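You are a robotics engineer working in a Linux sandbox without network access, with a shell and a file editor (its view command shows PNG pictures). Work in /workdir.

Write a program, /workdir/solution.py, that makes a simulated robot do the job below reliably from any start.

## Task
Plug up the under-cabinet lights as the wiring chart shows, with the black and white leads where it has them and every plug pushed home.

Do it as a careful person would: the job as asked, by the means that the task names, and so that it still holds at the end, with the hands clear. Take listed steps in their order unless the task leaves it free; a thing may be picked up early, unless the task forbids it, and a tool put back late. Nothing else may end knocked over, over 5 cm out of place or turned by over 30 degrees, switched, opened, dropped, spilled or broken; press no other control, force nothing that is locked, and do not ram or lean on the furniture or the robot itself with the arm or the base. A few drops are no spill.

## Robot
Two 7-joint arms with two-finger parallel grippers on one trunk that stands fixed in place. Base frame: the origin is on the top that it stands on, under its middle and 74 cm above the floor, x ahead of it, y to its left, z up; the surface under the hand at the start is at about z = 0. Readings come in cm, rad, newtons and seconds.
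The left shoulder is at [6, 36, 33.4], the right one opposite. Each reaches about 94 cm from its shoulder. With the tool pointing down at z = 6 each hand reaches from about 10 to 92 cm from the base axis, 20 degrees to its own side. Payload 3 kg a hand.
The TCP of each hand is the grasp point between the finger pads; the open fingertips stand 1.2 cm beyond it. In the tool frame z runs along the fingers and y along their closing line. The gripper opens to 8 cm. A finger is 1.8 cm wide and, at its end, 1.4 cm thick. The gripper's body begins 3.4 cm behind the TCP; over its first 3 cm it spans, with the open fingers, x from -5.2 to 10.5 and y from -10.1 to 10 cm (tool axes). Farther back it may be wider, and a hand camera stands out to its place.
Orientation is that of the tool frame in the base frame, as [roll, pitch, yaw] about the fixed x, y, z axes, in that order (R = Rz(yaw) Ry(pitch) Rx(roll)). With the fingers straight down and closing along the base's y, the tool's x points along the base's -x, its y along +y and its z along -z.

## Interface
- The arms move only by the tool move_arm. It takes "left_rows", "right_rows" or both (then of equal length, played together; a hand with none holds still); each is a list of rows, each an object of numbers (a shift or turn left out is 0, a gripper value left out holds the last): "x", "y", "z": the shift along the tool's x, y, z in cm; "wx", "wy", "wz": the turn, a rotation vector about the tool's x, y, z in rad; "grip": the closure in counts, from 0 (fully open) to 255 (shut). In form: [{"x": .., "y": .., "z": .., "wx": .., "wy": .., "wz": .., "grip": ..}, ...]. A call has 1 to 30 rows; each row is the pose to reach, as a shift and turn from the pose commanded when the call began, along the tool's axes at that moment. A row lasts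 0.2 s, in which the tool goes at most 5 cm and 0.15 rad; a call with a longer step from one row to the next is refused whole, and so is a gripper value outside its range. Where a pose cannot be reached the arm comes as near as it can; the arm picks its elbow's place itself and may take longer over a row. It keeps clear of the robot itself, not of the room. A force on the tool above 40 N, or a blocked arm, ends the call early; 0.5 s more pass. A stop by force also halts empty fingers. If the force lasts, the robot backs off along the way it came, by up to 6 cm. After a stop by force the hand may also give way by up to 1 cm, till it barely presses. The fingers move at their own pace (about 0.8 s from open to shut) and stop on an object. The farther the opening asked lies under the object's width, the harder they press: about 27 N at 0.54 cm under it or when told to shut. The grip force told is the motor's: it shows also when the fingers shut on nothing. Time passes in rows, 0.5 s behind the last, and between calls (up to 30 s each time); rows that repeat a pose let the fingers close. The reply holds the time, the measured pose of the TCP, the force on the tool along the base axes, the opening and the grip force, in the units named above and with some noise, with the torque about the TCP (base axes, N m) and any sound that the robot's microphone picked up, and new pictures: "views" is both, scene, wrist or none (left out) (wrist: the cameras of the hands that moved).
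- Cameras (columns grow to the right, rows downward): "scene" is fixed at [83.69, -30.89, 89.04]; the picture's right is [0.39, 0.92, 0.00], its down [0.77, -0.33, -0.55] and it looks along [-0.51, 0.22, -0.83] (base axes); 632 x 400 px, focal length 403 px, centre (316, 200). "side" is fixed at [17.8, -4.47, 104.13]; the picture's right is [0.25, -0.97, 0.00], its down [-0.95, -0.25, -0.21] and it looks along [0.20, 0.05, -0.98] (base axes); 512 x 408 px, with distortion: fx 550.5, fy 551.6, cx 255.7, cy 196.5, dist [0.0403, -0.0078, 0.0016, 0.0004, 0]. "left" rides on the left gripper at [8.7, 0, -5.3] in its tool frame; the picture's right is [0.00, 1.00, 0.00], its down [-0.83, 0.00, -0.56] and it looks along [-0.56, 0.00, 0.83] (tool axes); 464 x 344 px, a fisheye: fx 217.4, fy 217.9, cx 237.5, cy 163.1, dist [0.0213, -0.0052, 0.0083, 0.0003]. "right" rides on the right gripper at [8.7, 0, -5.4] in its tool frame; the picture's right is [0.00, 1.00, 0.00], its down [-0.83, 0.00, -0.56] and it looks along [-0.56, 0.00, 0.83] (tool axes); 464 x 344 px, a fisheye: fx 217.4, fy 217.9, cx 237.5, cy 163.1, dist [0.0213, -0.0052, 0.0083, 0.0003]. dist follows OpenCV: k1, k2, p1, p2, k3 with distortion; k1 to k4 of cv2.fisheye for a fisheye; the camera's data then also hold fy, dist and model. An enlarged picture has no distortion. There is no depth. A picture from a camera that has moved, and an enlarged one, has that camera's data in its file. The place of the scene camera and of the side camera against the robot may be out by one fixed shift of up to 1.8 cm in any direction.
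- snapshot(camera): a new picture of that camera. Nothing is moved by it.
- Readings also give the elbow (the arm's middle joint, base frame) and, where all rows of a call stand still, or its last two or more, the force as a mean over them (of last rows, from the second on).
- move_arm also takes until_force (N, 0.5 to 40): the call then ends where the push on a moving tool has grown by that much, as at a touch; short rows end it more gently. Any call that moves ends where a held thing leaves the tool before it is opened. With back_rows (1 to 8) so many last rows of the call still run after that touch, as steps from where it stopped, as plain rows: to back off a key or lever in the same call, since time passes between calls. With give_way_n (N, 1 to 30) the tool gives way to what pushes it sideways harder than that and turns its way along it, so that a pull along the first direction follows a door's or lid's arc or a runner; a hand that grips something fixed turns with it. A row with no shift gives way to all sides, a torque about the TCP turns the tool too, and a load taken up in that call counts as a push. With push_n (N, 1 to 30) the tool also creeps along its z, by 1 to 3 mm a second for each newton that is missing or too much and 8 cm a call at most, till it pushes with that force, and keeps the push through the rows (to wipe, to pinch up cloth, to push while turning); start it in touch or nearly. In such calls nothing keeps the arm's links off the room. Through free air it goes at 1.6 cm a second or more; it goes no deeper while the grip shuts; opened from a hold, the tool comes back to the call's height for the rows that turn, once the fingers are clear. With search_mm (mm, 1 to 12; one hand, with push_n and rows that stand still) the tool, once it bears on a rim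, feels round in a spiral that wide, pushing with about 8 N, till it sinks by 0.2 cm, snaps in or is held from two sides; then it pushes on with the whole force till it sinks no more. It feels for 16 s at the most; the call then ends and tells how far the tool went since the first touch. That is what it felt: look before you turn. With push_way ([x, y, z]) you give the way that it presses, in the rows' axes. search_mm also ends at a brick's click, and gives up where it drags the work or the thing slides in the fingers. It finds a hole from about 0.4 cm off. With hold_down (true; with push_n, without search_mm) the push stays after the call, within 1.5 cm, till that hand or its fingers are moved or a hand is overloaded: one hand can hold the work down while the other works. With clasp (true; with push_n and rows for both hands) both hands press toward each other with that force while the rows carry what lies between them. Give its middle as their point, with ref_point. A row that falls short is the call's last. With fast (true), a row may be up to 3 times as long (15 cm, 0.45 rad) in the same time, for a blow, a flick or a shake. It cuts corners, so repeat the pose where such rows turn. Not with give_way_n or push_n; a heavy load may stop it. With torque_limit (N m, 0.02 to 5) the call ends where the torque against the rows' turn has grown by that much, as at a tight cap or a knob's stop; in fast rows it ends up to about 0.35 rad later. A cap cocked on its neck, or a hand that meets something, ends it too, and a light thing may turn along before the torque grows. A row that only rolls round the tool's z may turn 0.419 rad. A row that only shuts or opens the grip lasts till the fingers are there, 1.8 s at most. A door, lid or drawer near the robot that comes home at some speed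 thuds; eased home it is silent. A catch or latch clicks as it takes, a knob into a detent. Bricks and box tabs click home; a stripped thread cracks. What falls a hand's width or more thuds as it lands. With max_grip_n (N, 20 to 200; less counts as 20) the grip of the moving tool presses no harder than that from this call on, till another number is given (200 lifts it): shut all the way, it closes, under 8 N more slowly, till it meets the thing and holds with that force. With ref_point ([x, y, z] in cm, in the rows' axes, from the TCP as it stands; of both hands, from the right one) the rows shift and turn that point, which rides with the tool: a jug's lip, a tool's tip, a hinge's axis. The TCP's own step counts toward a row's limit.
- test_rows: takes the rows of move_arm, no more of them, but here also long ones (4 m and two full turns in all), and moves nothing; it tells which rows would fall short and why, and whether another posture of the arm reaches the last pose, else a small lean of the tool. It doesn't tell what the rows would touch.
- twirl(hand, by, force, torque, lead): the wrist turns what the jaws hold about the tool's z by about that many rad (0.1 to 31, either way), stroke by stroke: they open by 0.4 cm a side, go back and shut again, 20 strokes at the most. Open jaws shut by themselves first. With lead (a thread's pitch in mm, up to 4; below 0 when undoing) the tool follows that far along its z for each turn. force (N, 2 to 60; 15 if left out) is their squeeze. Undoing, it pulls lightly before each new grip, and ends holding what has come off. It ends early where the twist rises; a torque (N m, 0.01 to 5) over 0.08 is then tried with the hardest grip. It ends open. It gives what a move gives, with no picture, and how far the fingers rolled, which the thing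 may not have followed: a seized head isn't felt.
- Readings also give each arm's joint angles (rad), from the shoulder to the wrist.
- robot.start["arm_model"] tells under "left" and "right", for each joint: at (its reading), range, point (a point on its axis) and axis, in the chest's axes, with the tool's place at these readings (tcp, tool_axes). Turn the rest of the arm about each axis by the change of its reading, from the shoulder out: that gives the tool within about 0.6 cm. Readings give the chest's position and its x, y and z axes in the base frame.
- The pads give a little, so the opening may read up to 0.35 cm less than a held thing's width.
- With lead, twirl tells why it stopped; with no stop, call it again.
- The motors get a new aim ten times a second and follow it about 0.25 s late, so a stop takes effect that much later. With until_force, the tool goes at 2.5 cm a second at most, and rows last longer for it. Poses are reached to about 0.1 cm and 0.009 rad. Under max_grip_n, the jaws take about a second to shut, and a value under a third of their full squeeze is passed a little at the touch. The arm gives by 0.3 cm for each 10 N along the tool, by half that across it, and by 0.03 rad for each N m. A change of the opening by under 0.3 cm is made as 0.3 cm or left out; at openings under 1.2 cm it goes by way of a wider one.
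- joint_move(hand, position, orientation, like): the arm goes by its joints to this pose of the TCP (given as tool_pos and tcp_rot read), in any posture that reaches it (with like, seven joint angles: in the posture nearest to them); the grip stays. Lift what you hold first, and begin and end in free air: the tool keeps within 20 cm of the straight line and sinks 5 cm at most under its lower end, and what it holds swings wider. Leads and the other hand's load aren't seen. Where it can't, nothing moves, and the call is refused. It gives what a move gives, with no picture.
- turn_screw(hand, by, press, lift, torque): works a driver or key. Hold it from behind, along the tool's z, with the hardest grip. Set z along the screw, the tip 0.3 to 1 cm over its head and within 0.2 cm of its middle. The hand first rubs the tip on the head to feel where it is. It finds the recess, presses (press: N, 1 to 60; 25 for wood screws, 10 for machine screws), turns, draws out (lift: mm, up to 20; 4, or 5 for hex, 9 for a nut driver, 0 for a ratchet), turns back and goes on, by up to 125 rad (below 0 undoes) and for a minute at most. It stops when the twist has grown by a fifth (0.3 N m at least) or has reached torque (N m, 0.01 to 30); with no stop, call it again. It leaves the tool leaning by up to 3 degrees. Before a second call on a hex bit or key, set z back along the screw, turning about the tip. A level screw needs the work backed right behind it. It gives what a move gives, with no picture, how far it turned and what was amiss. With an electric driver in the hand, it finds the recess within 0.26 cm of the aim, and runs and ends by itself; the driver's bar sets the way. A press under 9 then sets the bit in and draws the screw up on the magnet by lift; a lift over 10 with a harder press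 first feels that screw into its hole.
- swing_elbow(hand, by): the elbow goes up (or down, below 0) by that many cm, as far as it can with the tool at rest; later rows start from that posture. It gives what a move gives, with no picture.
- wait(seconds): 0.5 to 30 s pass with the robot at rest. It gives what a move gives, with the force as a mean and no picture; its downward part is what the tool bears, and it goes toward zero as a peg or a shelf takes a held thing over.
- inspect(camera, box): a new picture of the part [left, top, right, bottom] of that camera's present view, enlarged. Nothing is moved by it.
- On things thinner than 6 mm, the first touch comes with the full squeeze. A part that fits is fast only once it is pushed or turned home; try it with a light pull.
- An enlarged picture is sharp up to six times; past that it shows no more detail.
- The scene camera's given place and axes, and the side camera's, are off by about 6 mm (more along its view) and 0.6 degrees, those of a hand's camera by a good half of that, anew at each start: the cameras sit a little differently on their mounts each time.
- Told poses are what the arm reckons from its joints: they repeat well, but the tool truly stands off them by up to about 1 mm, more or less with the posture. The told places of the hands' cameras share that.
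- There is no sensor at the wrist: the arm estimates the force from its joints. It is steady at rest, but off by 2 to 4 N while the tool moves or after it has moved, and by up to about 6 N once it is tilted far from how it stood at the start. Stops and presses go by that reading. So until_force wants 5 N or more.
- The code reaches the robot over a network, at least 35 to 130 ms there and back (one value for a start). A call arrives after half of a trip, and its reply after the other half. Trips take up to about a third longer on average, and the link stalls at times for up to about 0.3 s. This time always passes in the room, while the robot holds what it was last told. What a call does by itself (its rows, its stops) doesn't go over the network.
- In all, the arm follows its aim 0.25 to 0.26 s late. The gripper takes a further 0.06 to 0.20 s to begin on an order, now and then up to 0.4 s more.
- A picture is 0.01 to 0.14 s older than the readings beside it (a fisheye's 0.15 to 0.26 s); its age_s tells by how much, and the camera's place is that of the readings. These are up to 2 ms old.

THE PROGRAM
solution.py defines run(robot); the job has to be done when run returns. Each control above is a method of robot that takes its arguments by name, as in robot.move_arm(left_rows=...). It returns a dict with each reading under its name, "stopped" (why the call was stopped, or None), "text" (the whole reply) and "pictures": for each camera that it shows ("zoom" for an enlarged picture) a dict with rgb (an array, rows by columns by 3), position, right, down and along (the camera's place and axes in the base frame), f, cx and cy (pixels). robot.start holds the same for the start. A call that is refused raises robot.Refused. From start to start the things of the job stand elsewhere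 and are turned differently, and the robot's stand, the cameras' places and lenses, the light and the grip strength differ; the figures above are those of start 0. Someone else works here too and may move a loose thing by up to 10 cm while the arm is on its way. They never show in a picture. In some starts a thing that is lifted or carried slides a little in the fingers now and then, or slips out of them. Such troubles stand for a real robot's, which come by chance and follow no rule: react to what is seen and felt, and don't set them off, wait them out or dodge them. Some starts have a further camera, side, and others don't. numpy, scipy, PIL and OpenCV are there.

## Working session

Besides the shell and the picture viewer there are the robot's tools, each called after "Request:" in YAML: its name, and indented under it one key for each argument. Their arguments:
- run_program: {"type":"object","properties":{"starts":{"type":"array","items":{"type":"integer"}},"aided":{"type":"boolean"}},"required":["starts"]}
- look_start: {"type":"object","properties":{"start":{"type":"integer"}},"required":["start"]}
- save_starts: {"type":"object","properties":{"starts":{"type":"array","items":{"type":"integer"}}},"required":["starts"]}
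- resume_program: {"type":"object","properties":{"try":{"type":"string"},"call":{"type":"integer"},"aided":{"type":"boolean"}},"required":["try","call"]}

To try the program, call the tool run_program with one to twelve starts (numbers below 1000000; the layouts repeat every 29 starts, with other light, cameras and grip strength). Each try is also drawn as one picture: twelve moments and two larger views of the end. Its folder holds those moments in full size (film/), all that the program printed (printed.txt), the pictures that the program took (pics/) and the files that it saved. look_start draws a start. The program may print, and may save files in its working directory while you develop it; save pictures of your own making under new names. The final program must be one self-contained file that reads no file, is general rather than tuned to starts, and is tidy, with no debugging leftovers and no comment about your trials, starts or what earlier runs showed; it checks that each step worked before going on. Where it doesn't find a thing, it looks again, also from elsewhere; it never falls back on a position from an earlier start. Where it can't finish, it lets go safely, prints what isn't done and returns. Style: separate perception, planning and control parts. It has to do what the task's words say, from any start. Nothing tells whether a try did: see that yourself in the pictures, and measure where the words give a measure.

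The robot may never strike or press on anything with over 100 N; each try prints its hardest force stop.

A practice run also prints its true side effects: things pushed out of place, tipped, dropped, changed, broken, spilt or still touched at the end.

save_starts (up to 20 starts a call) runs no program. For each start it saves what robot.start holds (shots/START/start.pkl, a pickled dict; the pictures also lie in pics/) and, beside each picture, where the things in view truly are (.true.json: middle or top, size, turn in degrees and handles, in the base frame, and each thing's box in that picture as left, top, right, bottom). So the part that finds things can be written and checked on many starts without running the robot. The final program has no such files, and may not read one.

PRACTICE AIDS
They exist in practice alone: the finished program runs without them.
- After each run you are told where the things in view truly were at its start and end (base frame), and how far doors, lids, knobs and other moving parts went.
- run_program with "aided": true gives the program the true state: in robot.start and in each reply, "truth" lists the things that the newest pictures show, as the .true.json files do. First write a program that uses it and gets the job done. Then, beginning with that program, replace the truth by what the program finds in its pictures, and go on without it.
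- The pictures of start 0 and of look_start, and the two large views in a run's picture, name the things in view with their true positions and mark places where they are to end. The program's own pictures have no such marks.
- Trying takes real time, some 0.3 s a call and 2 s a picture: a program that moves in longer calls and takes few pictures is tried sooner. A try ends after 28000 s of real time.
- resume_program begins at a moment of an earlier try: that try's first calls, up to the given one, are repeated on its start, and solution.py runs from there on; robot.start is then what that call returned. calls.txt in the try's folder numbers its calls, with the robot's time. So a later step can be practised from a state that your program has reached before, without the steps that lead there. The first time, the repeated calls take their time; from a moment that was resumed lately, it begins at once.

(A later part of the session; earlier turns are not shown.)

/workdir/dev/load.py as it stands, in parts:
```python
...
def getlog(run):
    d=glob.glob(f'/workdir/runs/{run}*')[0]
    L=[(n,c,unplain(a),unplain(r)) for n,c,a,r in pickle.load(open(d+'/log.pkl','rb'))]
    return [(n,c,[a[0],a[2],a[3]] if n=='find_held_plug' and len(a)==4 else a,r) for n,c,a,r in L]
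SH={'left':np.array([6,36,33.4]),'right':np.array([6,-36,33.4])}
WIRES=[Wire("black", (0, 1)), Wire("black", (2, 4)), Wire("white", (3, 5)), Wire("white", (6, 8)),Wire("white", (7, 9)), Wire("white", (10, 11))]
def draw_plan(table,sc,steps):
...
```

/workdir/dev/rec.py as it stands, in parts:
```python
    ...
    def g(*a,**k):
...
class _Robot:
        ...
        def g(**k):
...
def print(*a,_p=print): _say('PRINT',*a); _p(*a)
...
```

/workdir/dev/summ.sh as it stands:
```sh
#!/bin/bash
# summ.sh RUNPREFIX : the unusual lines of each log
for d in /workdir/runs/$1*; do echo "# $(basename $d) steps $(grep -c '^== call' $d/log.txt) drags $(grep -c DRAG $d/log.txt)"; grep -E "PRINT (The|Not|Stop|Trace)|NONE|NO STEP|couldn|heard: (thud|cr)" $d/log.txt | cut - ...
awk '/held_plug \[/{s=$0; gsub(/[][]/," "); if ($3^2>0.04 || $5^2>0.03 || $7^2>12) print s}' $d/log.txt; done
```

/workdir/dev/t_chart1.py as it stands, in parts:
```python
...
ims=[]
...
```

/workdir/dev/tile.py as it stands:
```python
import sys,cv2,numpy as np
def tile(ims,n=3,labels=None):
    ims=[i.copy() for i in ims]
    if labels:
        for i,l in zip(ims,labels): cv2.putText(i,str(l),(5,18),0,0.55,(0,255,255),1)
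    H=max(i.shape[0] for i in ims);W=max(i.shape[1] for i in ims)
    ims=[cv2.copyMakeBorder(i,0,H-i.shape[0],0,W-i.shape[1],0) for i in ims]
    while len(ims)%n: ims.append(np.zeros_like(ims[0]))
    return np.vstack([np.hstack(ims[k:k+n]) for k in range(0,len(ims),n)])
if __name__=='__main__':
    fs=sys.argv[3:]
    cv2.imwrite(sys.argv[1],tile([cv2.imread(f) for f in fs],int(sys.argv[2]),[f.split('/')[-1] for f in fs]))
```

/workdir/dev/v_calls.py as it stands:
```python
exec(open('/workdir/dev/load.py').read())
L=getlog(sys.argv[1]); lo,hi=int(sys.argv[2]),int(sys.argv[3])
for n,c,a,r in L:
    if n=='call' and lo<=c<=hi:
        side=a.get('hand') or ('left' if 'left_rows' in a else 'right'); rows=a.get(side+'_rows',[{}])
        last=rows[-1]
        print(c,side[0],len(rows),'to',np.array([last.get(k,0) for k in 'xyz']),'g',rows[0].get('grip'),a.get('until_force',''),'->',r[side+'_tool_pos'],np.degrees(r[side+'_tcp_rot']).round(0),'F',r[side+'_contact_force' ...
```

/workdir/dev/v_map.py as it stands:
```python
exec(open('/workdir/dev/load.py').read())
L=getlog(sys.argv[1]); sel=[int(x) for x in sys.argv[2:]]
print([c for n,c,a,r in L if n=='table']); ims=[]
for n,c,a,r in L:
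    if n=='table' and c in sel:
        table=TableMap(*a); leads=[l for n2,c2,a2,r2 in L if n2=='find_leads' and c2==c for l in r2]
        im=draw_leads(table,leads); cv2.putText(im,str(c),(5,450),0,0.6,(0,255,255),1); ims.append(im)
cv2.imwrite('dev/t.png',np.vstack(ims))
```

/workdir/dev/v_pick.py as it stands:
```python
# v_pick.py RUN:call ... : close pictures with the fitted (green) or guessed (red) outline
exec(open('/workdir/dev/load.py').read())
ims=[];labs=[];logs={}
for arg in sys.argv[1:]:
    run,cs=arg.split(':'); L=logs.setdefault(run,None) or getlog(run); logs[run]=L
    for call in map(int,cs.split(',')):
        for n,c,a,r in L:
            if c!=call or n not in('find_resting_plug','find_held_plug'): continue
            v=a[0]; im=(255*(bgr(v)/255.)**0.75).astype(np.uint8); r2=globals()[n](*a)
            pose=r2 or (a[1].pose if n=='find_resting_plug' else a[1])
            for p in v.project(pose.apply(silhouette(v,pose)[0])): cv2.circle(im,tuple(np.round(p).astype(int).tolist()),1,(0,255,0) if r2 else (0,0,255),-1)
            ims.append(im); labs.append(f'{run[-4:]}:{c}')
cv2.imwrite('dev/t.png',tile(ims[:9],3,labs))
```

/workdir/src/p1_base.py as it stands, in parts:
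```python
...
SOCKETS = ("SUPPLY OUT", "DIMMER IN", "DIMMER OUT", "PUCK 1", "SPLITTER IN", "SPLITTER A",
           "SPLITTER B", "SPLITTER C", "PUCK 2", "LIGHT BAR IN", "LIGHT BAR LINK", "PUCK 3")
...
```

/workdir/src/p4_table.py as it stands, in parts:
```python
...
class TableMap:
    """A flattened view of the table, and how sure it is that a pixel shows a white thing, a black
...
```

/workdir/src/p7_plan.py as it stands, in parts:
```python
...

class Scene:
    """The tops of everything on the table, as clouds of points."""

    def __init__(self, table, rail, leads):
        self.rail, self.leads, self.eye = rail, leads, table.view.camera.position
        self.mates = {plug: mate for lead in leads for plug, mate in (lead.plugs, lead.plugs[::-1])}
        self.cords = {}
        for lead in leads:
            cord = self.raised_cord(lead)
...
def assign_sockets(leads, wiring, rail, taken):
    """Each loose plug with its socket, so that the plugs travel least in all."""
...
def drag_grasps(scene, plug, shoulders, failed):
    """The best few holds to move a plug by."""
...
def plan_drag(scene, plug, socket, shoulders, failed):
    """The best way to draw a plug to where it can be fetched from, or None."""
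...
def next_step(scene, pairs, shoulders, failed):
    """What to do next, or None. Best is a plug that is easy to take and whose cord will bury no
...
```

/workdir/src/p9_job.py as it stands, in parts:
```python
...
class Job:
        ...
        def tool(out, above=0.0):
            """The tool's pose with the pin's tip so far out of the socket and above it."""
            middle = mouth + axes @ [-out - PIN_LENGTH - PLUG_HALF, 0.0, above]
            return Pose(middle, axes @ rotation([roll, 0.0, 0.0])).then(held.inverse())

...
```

```bash
cd /workdir && python3 dev/v_map.py 016_start69 26 46 251 | tail -1; cp dev/t.png dev/t1.png;  python3 - <<'EOF'
import cv2,numpy as np
a=cv2.imread('/workdir/dev/t1.png'); h=a.shape[0]//3
cv2.imwrite('/workdir/dev/t.png',np.hstack([a[i*h:(i+1)*h-60,560:1020] for i in range(3)]))
EOF
python3 dev/v_calls.py 016_start69 252 259 | cut -c1-170
```

```text
[26, 46, 67, 87, 107, 127, 148, 168, 189, 210, 230, 251, 263, 275, 287, 322, 357, 393, 429, 465, 501]
252 r 15 to [-30.87  -9.11  31.69] g 182  -> [46.19, -9.72, 10.92] [-180.   -0.  145.] F [0.3, 3.4, 2.6] gap 2.34 t 519.8 J   
254 r 5 to [0.34 0.02 1.92] g 194  -> [45.91, -9.52, 8.99] [171.   0. 144.] F [-1.3, 3.1, 2.5] gap 1.94 t 521.9 J   
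255 r 18 to [ 0.03 -1.14  7.23] g None 6.0 -> [45.87, -9.39, 2.65] [171.   0. 144.] F [-0.6, 3.0, 1.0] gap 1.91 t 525.6 J  stopped in row 15 (right hand): the forc 
256 r 5 to [-0.09 -0.22  0.96] g None 6.0 -> [45.88, -9.41, 2.61] [171.   0. 144.] F [-0.7, 4.1, 1.8] gap 1.91 t 526.7 J  stopped in row 2 (right hand): the force 
257 r 2 to [0 0 0] g 185  -> [45.85, -9.41, 2.67] [171.   0. 144.] F [-0.4, 6.2, 2.1] gap 2.12 t 527.7 J   
258 r 3 to [-0.01  0.47 -2.96] g None  -> [45.92, -9.49, 5.63] [171.  -0. 144.] F [1.3, 3.4, 0.8] gap 2.2 t 528.9 J   
259 r 2 to [ 0.01  0.87 -5.3 ] g None  -> [45.91, -9.53, 10.93] [171.   0. 144.] F [-0.2, 4.3, 0.4] gap 2.2 t 529.9 J   
```

View /workdir/dev/t.png

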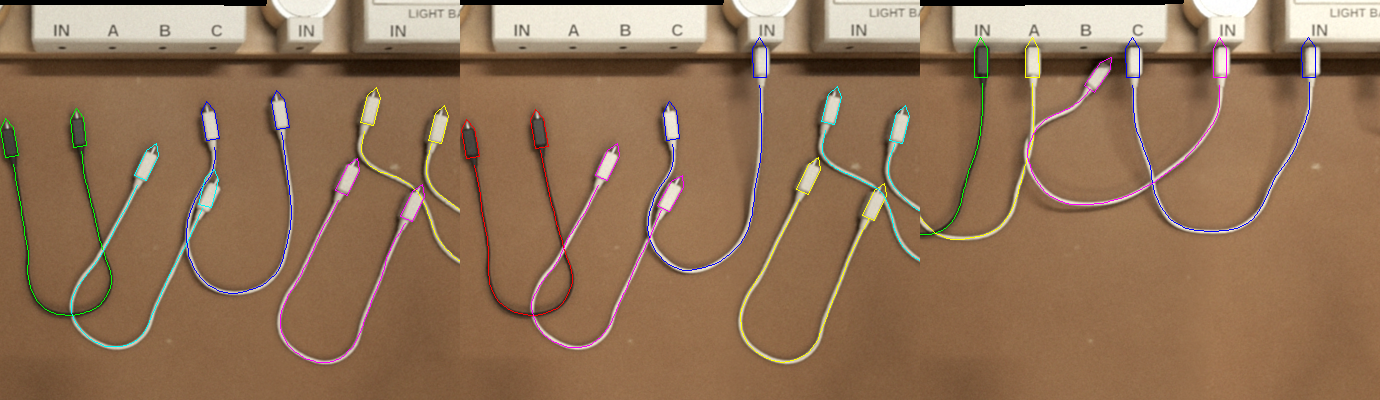

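```bash
cd /workdir && cat > dev/v_step.py <<'EOF'
# v_step.py RUN call... : replays the planner on a logged survey (no failures known)
exec(open('/workdir/dev/load.py').read())
def scene_at(L,call):
    rail=[r for n,c,a,r in L if n=='find_rail'][-1]
    table=TableMap(*[a for n,c,a,r in L if n=='table' and c==call][0])
    leads=[l for n,c,a,r in L if n=='find_leads' and c==call for l in r]
    sc=Scene(table,rail,leads); taken={p.socket:p for l in leads for p in l.plugs if p.socket is not None}
    return table,sc,assign_sockets(leads,WIRES,rail,taken)
if __name__=='__main__' and len(sys.argv)>2:
    L=getlog(sys.argv[1]); ims=[]
    for call in map(int,sys.argv[2:]):
        table,sc,pairs=scene_at(L,call); t=time.time()
        st=next_step(sc,pairs,SH,[]); print(call,time.time()-t,st and (SOCKETS[st.socket],st.cost,st.grasp.side,st.grasp.clash,st.grasp.along,st.aside and st.aside.position-st.grasp.tool.position))
        for p,s in pairs[:3]:
            print(' ',SOCKETS[s],[(g.side,round(g.cost,1),round(g.clash,2),g.along,g.skew) for g in drag_grasps(sc,p,SH,[])]); d=plan_drag(sc,p,s,SH,[]); print('  drag',d and d.cost)
        ims.append(draw_plan(table,sc,[st] if st else []))
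    cv2.imwrite('dev/t.png',np.vstack(ims))
EOF
python3 dev/v_step.py 016_start69 251 287; grep -A8 "== call 287" runs/016_start69/log.txt | head -3;  grep -B3 "== call 287" runs/016_start69/log.txt
```

```text
251 0.06861376762390137 ('SPLITTER B', np.float64(7.463001370771809), 'right', np.float64(0.554217133434201), 0.0, None)
  SPLITTER B [('right', np.float64(1.1), np.float64(0.0), np.float64(13.0), 0.0), ('left', np.float64(1.2), np.float64(0.0), np.float64(13.0), 0.0), ('left', np.float64(1.2), np.float64(0.0), np.float64(13.0), 0.0)]
  drag None
287 0.0735929012298584 ('SPLITTER B', np.float64(6.45851131667162), 'right', np.float64(0.4285489806422613), 0.0, None)
  SPLITTER B [('right', np.float64(1.1), np.float64(0.0), np.float64(13.0), 0.0), ('left', np.float64(1.2), np.float64(0.0), np.float64(13.0), 0.0), ('left', np.float64(1.2), np.float64(0.0), np.float64(13.0), 0.0)]
  drag None
== call 287 NO STEP
290 resting_plug [ 0.38 -0.01  0.  ] [ 0.   0.  -0.9]
292 resting_plug [ 0.38 -0.01  0.  ] [0.  0.  0.5]
PRINT The plug for SPLITTER B needs another try: stopped in row 2 (right hand): the force on the tool changed by as much as was asked; the commanded pose now lies on the row's line, as far along as the tool got
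leads black [ 8. 11.] [38.0, 38.5]
leads white [4. 4. 5. 6.] [38.5, 37.5, 39.0, 35.5]
== call 287 NO STEP
```

```bash
cd /workdir && grep -B9 "didn't snap" runs/016_start59/log.txt runs/016_start68/log.txt -h | grep -v "^leads" | cut -c1-200; python3 dev/v_calls.py 016_start59 97 102 | cut -c1-175; python3 dev/v_calls.py 016_start68 202 207 | cut -c1-175; grep "^== call" runs/016_start59/log.txt | tail -9 | cut -c1-150; python3 dev/v_pick.py 016_start59:97,306,406 016_start68:202 016_start66:35 016_start64:256
```

```text
== call 87 step LIGHT BAR LINK white right [ 42.8 -28.6] yaw -40 clash 0.0 pitch 0.0 cost -0.19
89 resting_plug [-0.14  0.03  0.  ] [0. 0. 3.]
95 held_plug [0.06 0.   0.02] [ 0.3  0.8 -0.5]
mouth [ 48.36 -27.52   3.47] [-0.08 -0.03 -0.03]
97 held_plug [ 0. -0. -0.] [0.4 0.4 0.3]
mouth [ 48.36 -27.51   3.47] [-0.08 -0.02 -0.03]
  call 99 right stopped: the force on the tool changed by as much as was asked; the commanded p heard: None [46.11, -27.51, 4.4] F [-1.9, -1.1, -1.6] gap 1.23
  call 100 right stopped: it sank and bears again, or is held from two sides; the commanded pose heard: None [46.67, -27.55, 4.5] F [2.1, -0.6, -2.3] gap 1.23 [0.5, -0.06, 0.11]
PRINT The plug for LIGHT BAR LINK needs another try: the plug didn't snap home
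--
== call 191 step SPLITTER C white right [ 35.5 -13.7] yaw -15 clash 0.0 pitch 0.0 cost 0.37
194 resting_plug [0.1  0.23 0.  ] [0.  0.  0.9]
200 held_plug [0.03 0.   0.01] [-0.   0.   0.2]
mouth [48.39 -2.69  3.51] [ 0.02 -0.07  0.01]
202 held_plug [ 0.02 -0.   -0.  ] [-0.   0.5 -0.1]
mouth [48.41 -2.71  3.51] [ 0.03 -0.09  0.01]
  call 205 right stopped: it sank and bears again, or is held from two sides; the commanded pose heard: None [46.51, -2.8, 4.44] F [2.3, 0.5, 1.0] gap 1.2 [0.43, -0.09, 0.16]
PRINT The plug for SPLITTER C needs another try: the plug didn't snap home
98 r 6 to [-1.19 -0.    0.08] g None 6.0 -> [45.08, -27.49, 4.54] [-180.    1. -179.] F [0.1, -1.0, -1.5] gap 1.23 t 195.5 J   
99 r 8 to [-1.11 -0.04  0.08] g None 6.0 -> [46.11, -27.51, 4.4] [-179.    1. -180.] F [-1.9, -1.1, -1.6] gap 1.23 t 198.1 J  stopped in row 8 (right hand): the force 
100 r 2 to [0 0 0] g None  -> [46.67, -27.55, 4.5] [-179.   -1. -179.] F [2.1, -0.6, -2.3] gap 1.23 t 204.4 J  stopped in row 2 (right hand): it sank a 
101 r 9 to [4.23 0.1  0.05] g None  -> [42.28, -27.57, 4.48] [-179.   -1. -178.] F [1.4, -0.7, -0.3] gap 1.23 t 206.8 J   
102 r 6 to [-0.17 -0.95 -2.5 ] g None 8.0 -> [42.48, -28.5, 7.03] [175.   0. 143.] F [0.2, -0.4, -2.3] gap 1.23 t 208.7 J   
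203 r 6 to [-1.18 -0.    0.01] g None 6.0 -> [45.12, -2.67, 4.33] [-180.    1.  180.] F [0.1, 0.4, 1.8] gap 1.2 t 396.9 J   
204 r 8 to [-1.07 -0.02  0.02] g None 6.0 -> [46.02, -2.7, 4.26] [-180.    0.  180.] F [-1.6, -1.0, 2.6] gap 1.2 t 399.1 J   
205 r 2 to [0 0 0] g None  -> [46.51, -2.8, 4.44] [-180.   -2. -179.] F [2.3, 0.5, 1.0] gap 1.2 t 404.6 J  stopped in row 2 (right hand): it sank a 
206 r 9 to [4.13 0.09 0.12] g None  -> [42.29, -2.77, 4.42] [-180.   -2. -179.] F [0.7, 0.0, 0.1] gap 1.2 t 406.9 J   
207 r 26 to [  7.2  -10.5   -2.29] g None 8.0 -> [35.46, -13.45, 7.01] [180.   0. 166.] F [1.2, -0.5, 1.6] gap 1.2 t 412.7 J   
== call 282 step SPLITTER IN black left [38.4 24. ] yaw -10 clash 0.0 pitch 0.0 cost -0.37
== call 303 step LIGHT BAR LINK white right [ 45.2 -22.6] yaw -30 clash 0.0 pitch 0.0 cost 1.82 DRAG 10.0 0.0 [-2.7  -7.53]
== call 313 step LIGHT BAR LINK white right [ 45.4 -22.6] yaw -30 clash 0.0 pitch 0.0 cost 2.03 DRAG 12.0 0.0 [ -2.59 -10.69]
== call 329 step LIGHT BAR LINK white right [ 37.4 -20.9] yaw 45 clash 0.0 pitch 0.0 cost 0.84 DRAG 2.0 0.0 [-3.8  -3.25]
== call 346 step LIGHT BAR LINK white right [ 34.  -26.4] yaw -5 clash 0.0 pitch 0.0 cost 0.58
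== call 355 step LIGHT BAR LINK white right [ 34.  -26.4] yaw -5 clash 0.0 pitch 0.12 cost 1.18 DRAG 2.0 0.0 [-0.32  4.99]
== call 372 step LIGHT BAR LINK white right [ 33.6 -20.8] yaw 5 clash 0.0 pitch 0.0 cost 1.3
== call 381 step LIGHT BAR LINK white right [ 33.6 -20.8] yaw 5 clash 0.0 pitch 0.12 cost 1.18 DRAG 2.0 0.0 [-4.91  0.95]
== call 398 step LIGHT BAR LINK white right [ 26.7 -19.4] yaw 60 clash 0.0 pitch 0.12 cost 1.87
```

View /workdir/dev/t.png

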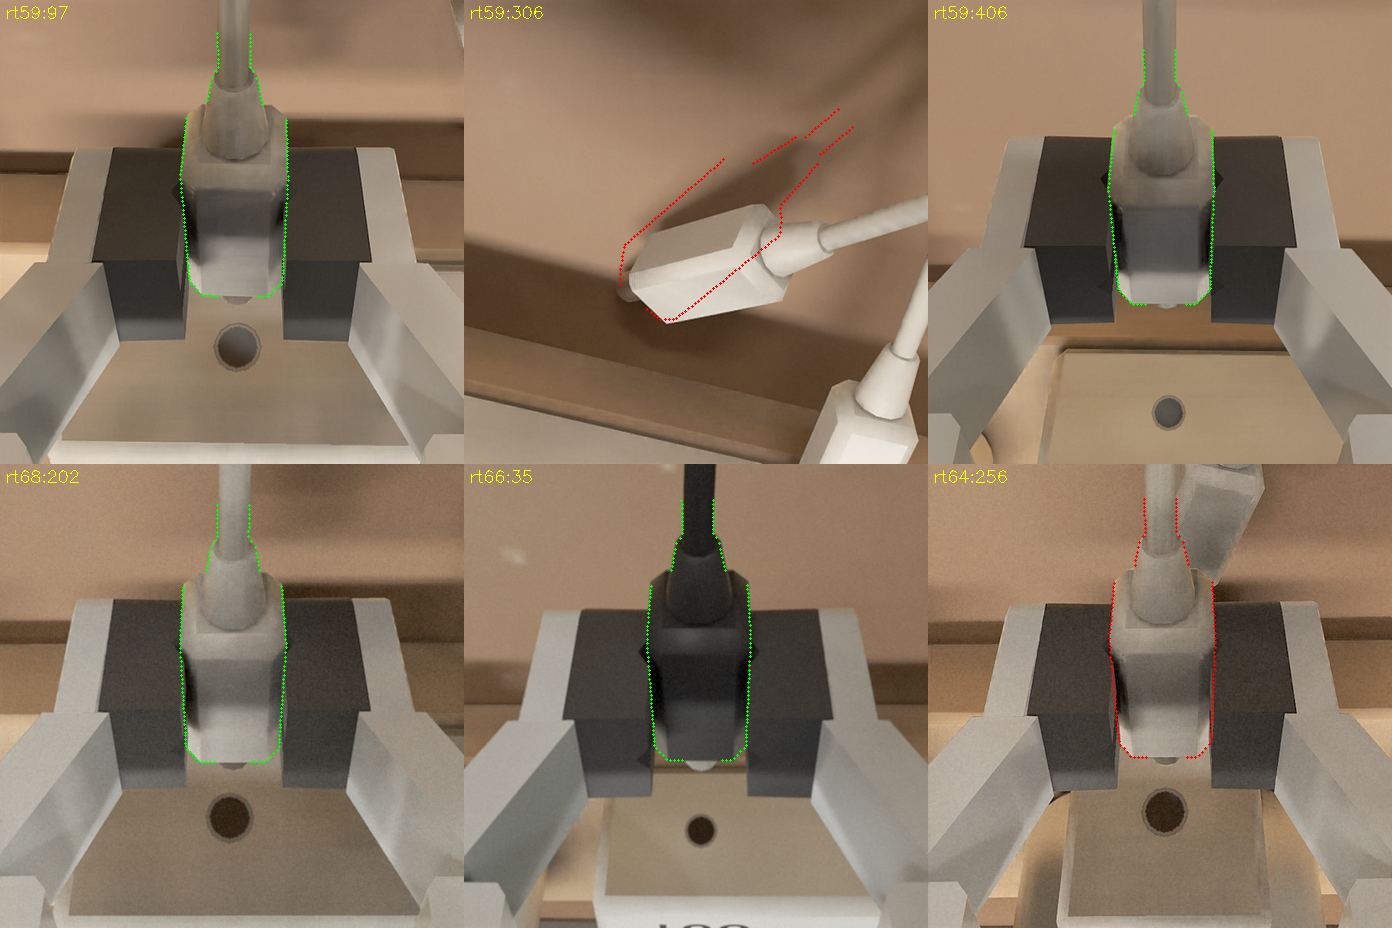

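```bash
cd /workdir && cat > dev/t_push.py <<'EOF'
exec(open('/workdir/dev/load.py').read())
for run in sorted(d.split('/')[-1] for p in sys.argv[1:] for d in glob.glob(f'/workdir/runs/{p}*')):
    L=[x for x in getlog(run) if x[0]=='call']; W=[]
    for i,(n,c,a,r) in enumerate(L):
        side=a.get('hand') or ('left' if 'left_rows' in a else 'right')
        if '40 N' in str(r.get('stopped')) or 'above' in str(r.get('stopped')): print('   ',c,r['stopped'][:100],r[side+'_tool_pos'])
        if 'push_n' in a:
            w=[v for k,v in r.items() if 'went since' in k]; p0=L[i-2][3]; p1=L[i-1][3]
            W.append(np.r_[w[0] if w else [np.nan]*3,np.array(r[side+'_tool_pos'])-p0[side+'_tool_pos'],np.degrees(r[side+'_tcp_rot'][1]-p0[side+'_tcp_rot'][1]),r['time']-p1['time'],'snap' in str(r.get('heard'))])
    W=np.array(W); print(run,len(W),np.nanmean(W,0),np.nanstd(W,0)[[0,1,2,4,5]])
    for w in W[W[:,-1]==0]: print('     miss',w)
EOF
python3 dev/t_push.py 015 016; python3 dev/v_pick.py 016_start59:348,374,400
```

```text
015_start58 12 [ 0.73  0.03  0.03  1.76  0.03 -0.01 -1.67  4.96  1.  ] [0.05 0.02 0.05 0.04 0.06]
015_start60 12 [ 0.72 -0.    0.03  1.81 -0.01 -0.02 -1.43  3.55  1.  ] [0.08 0.05 0.04 0.04 0.08]
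015_start63 13 [ 0.67 -0.02  0.03  1.79 -0.04 -0.04 -1.89  4.35  0.92] [0.09 0.03 0.07 0.04 0.08]
     miss [ 0.54 -0.06 -0.09  1.64 -0.03 -0.19 -3.67  5.1   0.  ]
015_start75 12 [ 0.7  -0.    0.09  1.55 -0.02  0.07 -1.48  5.34  1.  ] [0.12 0.02 0.07 0.06 0.06]
016_start59 13 [ 0.71  0.01  0.02  1.81 -0.02 -0.03 -1.52  4.8   0.92] [0.08 0.03 0.04 0.04 0.04]
     miss [ 0.5  -0.06  0.11  1.59 -0.06 -0.04 -1.78  6.3   0.  ]
016_start61 12 [ 0.68 -0.01  0.03  1.69 -0.02 -0.03 -1.13  4.71  1.  ] [0.06 0.02 0.02 0.03 0.05]
016_start62 12 [ 0.66  0.    0.05  1.64 -0.02 -0.   -1.04  3.71  1.  ] [0.06 0.03 0.02 0.05 0.03]
016_start64 12 [ 0.69  0.02  0.05  1.85 -0.02 -0.02 -1.55  4.16  1.  ] [0.06 0.03 0.02 0.04 0.04]
016_start66 12 [ 0.73 -0.01  0.02  1.85 -0.03 -0.03 -1.7   3.57  1.  ] [0.05 0.03 0.03 0.05 0.05]
    306 stopped in row 12 (left hand): the force on the tool passed its limit at 40 N (the readings are from [34.95, 11.62, 1.24]
016_start68 13 [ 0.71  0.    0.04  1.78 -0.02 -0.02 -1.7   4.35  0.92] [0.09 0.04 0.06 0.06 0.07]
     miss [ 0.43 -0.09  0.16  1.39 -0.13  0.11 -2.41  5.5   0.  ]
016_start69 11 [ 0.7  -0.    0.03  1.89  0.03 -0.05 -1.72  3.71  1.  ] [0.08 0.02 0.05 0.04 0.06]
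016_start83 12 [ 0.71 -0.01  0.04  1.77 -0.01 -0.01 -1.52  3.62  1.  ] [0.05 0.02 0.03 0.07 0.05]
```

View /workdir/dev/t.png

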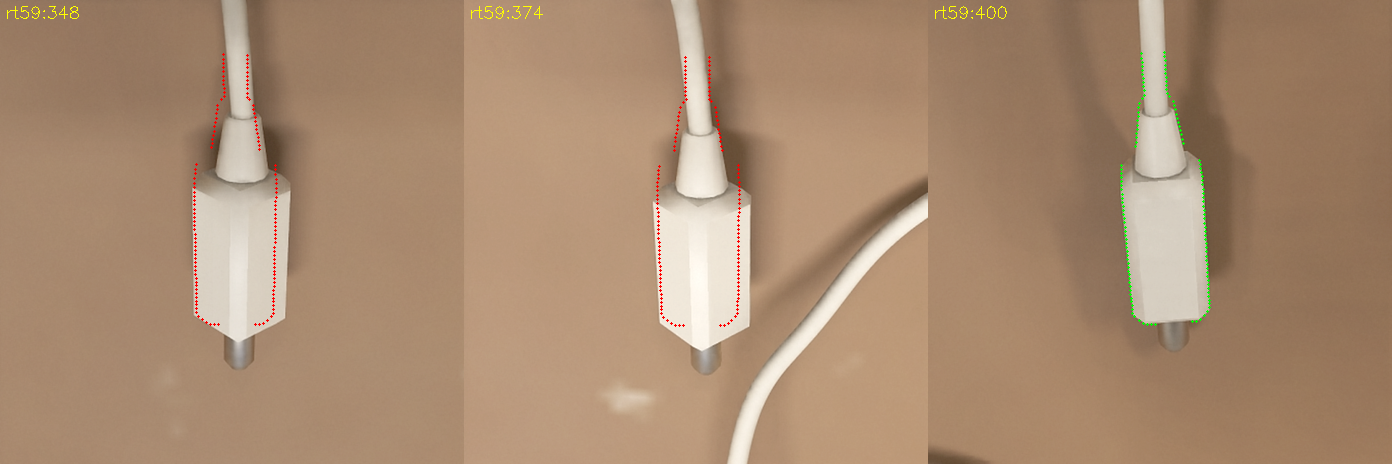

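```bash
cd /workdir
grep -n "" runs/016_start68/calls.txt | sed -n '205,208p;306,308p' | cut -c1-330
cat src/p1_base.py src/p2_view.py src/p7_plan.py src/p8_hand.py > solution.py; cat >> solution.py <<'EOF'
def run(robot):
    def show(tag,r): print(tag,r['right_tool_pos'],np.degrees(r['right_tcp_rot']).round(1),r['right_contact_force'],r.get('heard'),str(r['stopped'])[:90],r['time'])
    show('start',robot.start)
    R=Rotation.from_euler('xyz',robot.start['right_tcp_rot']).as_matrix()
    for k in range(2):
        r=robot.move_arm(right_rows=[{},{}],push_n=30.0,search_mm=6.0,push_way=(np.array([1.,0,0])@R).tolist()); show('push',r)
        if r.get('heard'): break
EOF
sed -i 's/^class Scene:/Plug=None\nclass Scene:/' solution.py
```

```text
205:205 404.6 s move_arm
206:206 406.9 s move_arm
207:207 412.7 s move_arm
208:208 415.4 s move_arm
306:306 613.1 s move_arm
307:307 614.2 s move_arm
308:308 615.0 s move_arm
```

Request:
resume_program:
  try: "runs/016_start59"
  call: 100

```text
start 59: the program ran to its end; ended at 212 s after 1 calls; force stops 0; side effects: ul plug5a is still touched; picture: runs/017_start59/film.png
truly, at the start (base frame, cm): black lead middle [25.9, 27.6, 0.3]; black plug middle [36.9, 31.1, 0.7], turned -89.0 degrees; black plug middle [37.2, 24.3, 0.7], turned -94.0 degrees; black lead middle [31.9, 26.7, 0.4]; black plug middle [43.5, 29.9, 0.7], turned -90.0 degrees; black plug middle [42.3, 22.8, 0.7], turned -88.0 degrees; white lead middle [28.3, 4.7, 0.3]; white plug middle [37.1, 12.3, 0.7], turned -67.0 degrees; white plug middle [39.9, 5.9, 0.7], turned -67.0 degrees; white lead middle [31.4, -5.4, 0.3]; white plug middle [42.9, -4.1, 0.7], turned -101.0 degrees; white plug middle [41.6, -11.0, 0.7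], turned -101.0 degrees; white lead middle [32.7, -19.5, 0.3]; white plug middle [43.7, -15.9, 0.7], turned -87.0 degrees; white plug middle [44.0, -22.9, 0.7], turned -91.0 degrees; white lead middle [31.4, -25.3, 0.3]
truly, at the end (base frame, cm): black lead middle [25.9, 27.6, 0.3]; black plug middle [36.9, 31.1, 0.7], turned -89.0 degrees; black plug middle [37.2, 24.3, 0.7], turned -94.0 degrees; black lead middle [31.9, 26.7, 0.4]; black plug middle [43.5, 29.9, 0.7], turned -90.0 degrees; black plug middle [42.3, 22.8, 0.7], turned -88.0 degrees; white lead middle [28.3, 4.7, 0.3]; white plug middle [37.1, 12.3, 0.7], turned -67.0 degrees; white plug middle [39.9, 5.9, 0.7], turned -67.0 degrees; white lead middle [36.4, -4.7, 1.7]; white plug middle [47.1, 2.1, 3.5], turned -90.0 degrees; white plug middle [47.1, -11.0, 3.5], turned -89.0 degrees; white lead middle [33.4, -22.8, 0.4]; white plug middle [43.6, -16.0, 0.7], turned -78.0 degrees; white plug middle [44.2, -23.1, 0.7], turned -71.0 degrees; white lead middle [36.2, -31.6, 1.7]
start [46.67, -27.57, 4.5] [-178.7   -0.7 -178.5] [2.1, -0.6, -2.3] None stopped in row 2 (right hand): it sank and bears again, or is held from two sides; the com 204.4
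push [46.91, -27.51, 4.55] [-179.3   -2.4 -179.7] [0.0, 1.7, -1.1] snap stopped in row 2 (right hand): it sank and bears again, or is held from two sides; the com 211.9
```

Request:
resume_program:
  try: "runs/016_start68"
  call: 205

```text
start 68: the program ran to its end; ended at 412 s after 1 calls; force stops 0; side effects: ul plug4a is still touched; picture: runs/018_start68/film.png
truly, at the start (base frame, cm): black lead middle [24.2, 37.6, 0.3]; black plug middle [35.2, 41.2, 0.7], turned -90.0 degrees; black plug middle [35.3, 34.2, 0.7], turned -90.0 degrees; black lead middle [28.3, 20.7, 0.3]; black plug middle [39.6, 23.5, 0.7], turned -94.0 degrees; black plug middle [39.1, 16.5, 0.7], turned -94.0 degrees; white lead middle [29.1, 6.8, 0.3]; white plug middle [39.5, 11.8, 0.7], turned -82.0 degrees; white plug middle [40.5, 4.9, 0.7], turned -82.0 degrees; white lead middle [28.6, -3.2, 0.3]; white plug middle [40.0, -1.0, 0.7], turned -97.0 degrees; white plug middle [39.2, -8.0, 0.7], turned -97.0 degrees; white lead middle [24.0, -14.2, 0.3]; white plug middle [35.6, -13.5, 0.7], turned -104.0 degrees; white plug middle [33.9, -20.3, 0.7], turned -104.0 degrees; white lead middle [26.4, -34.5, 0.3]
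truly, at the end (base frame, cm): black lead middle [36.2, 37.0, 1.7]; black plug middle [47.1, 41.5, 3.5], turned -90.0 degrees; black plug middle [47.1, 33.0, 3.5], turned -90.0 degrees; black lead middle [33.1, 25.5, 1.0]; black plug middle [47.1, 28.0, 3.5], turned -90.0 degrees; black plug middle [39.2, 16.5, 0.7], turned -106.0 degrees; white lead middle [33.2, 6.5, 1.0]; white plug middle [39.6, 11.9, 0.7], turned -86.0 degrees; white plug middle [47.1, 6.9, 3.5], turned -90.0 degrees; white lead middle [36.4, -4.6, 1.7]; white plug middle [47.1, 2.1, 3.5], turned -90.0 degrees; white plug middle [47.1, -11.0, 3.5], turned -90.0 degrees; white lead middle [32.2, -6.4, 1.1]; white plug middle [47.1, -2.7, 3.6], turned -90.0 degrees; white plug middle [34.2, -20.2, 0.7], turned -139.0 degrees; white lead middle [36.2, -31.5, 1.7]
start [46.49, -2.81, 4.44] [-179.6   -1.6 -178.8] [2.3, 0.5, 1.0] None stopped in row 2 (right hand): it sank and bears again, or is held from two sides; the com 404.6
push [46.9, -2.73, 4.38] [-177.9   -2.9 -179.8] [1.9, -0.7, 1.8] snap stopped in row 2 (right hand): it sank and bears again, or is held from two sides; the com 412.4
```

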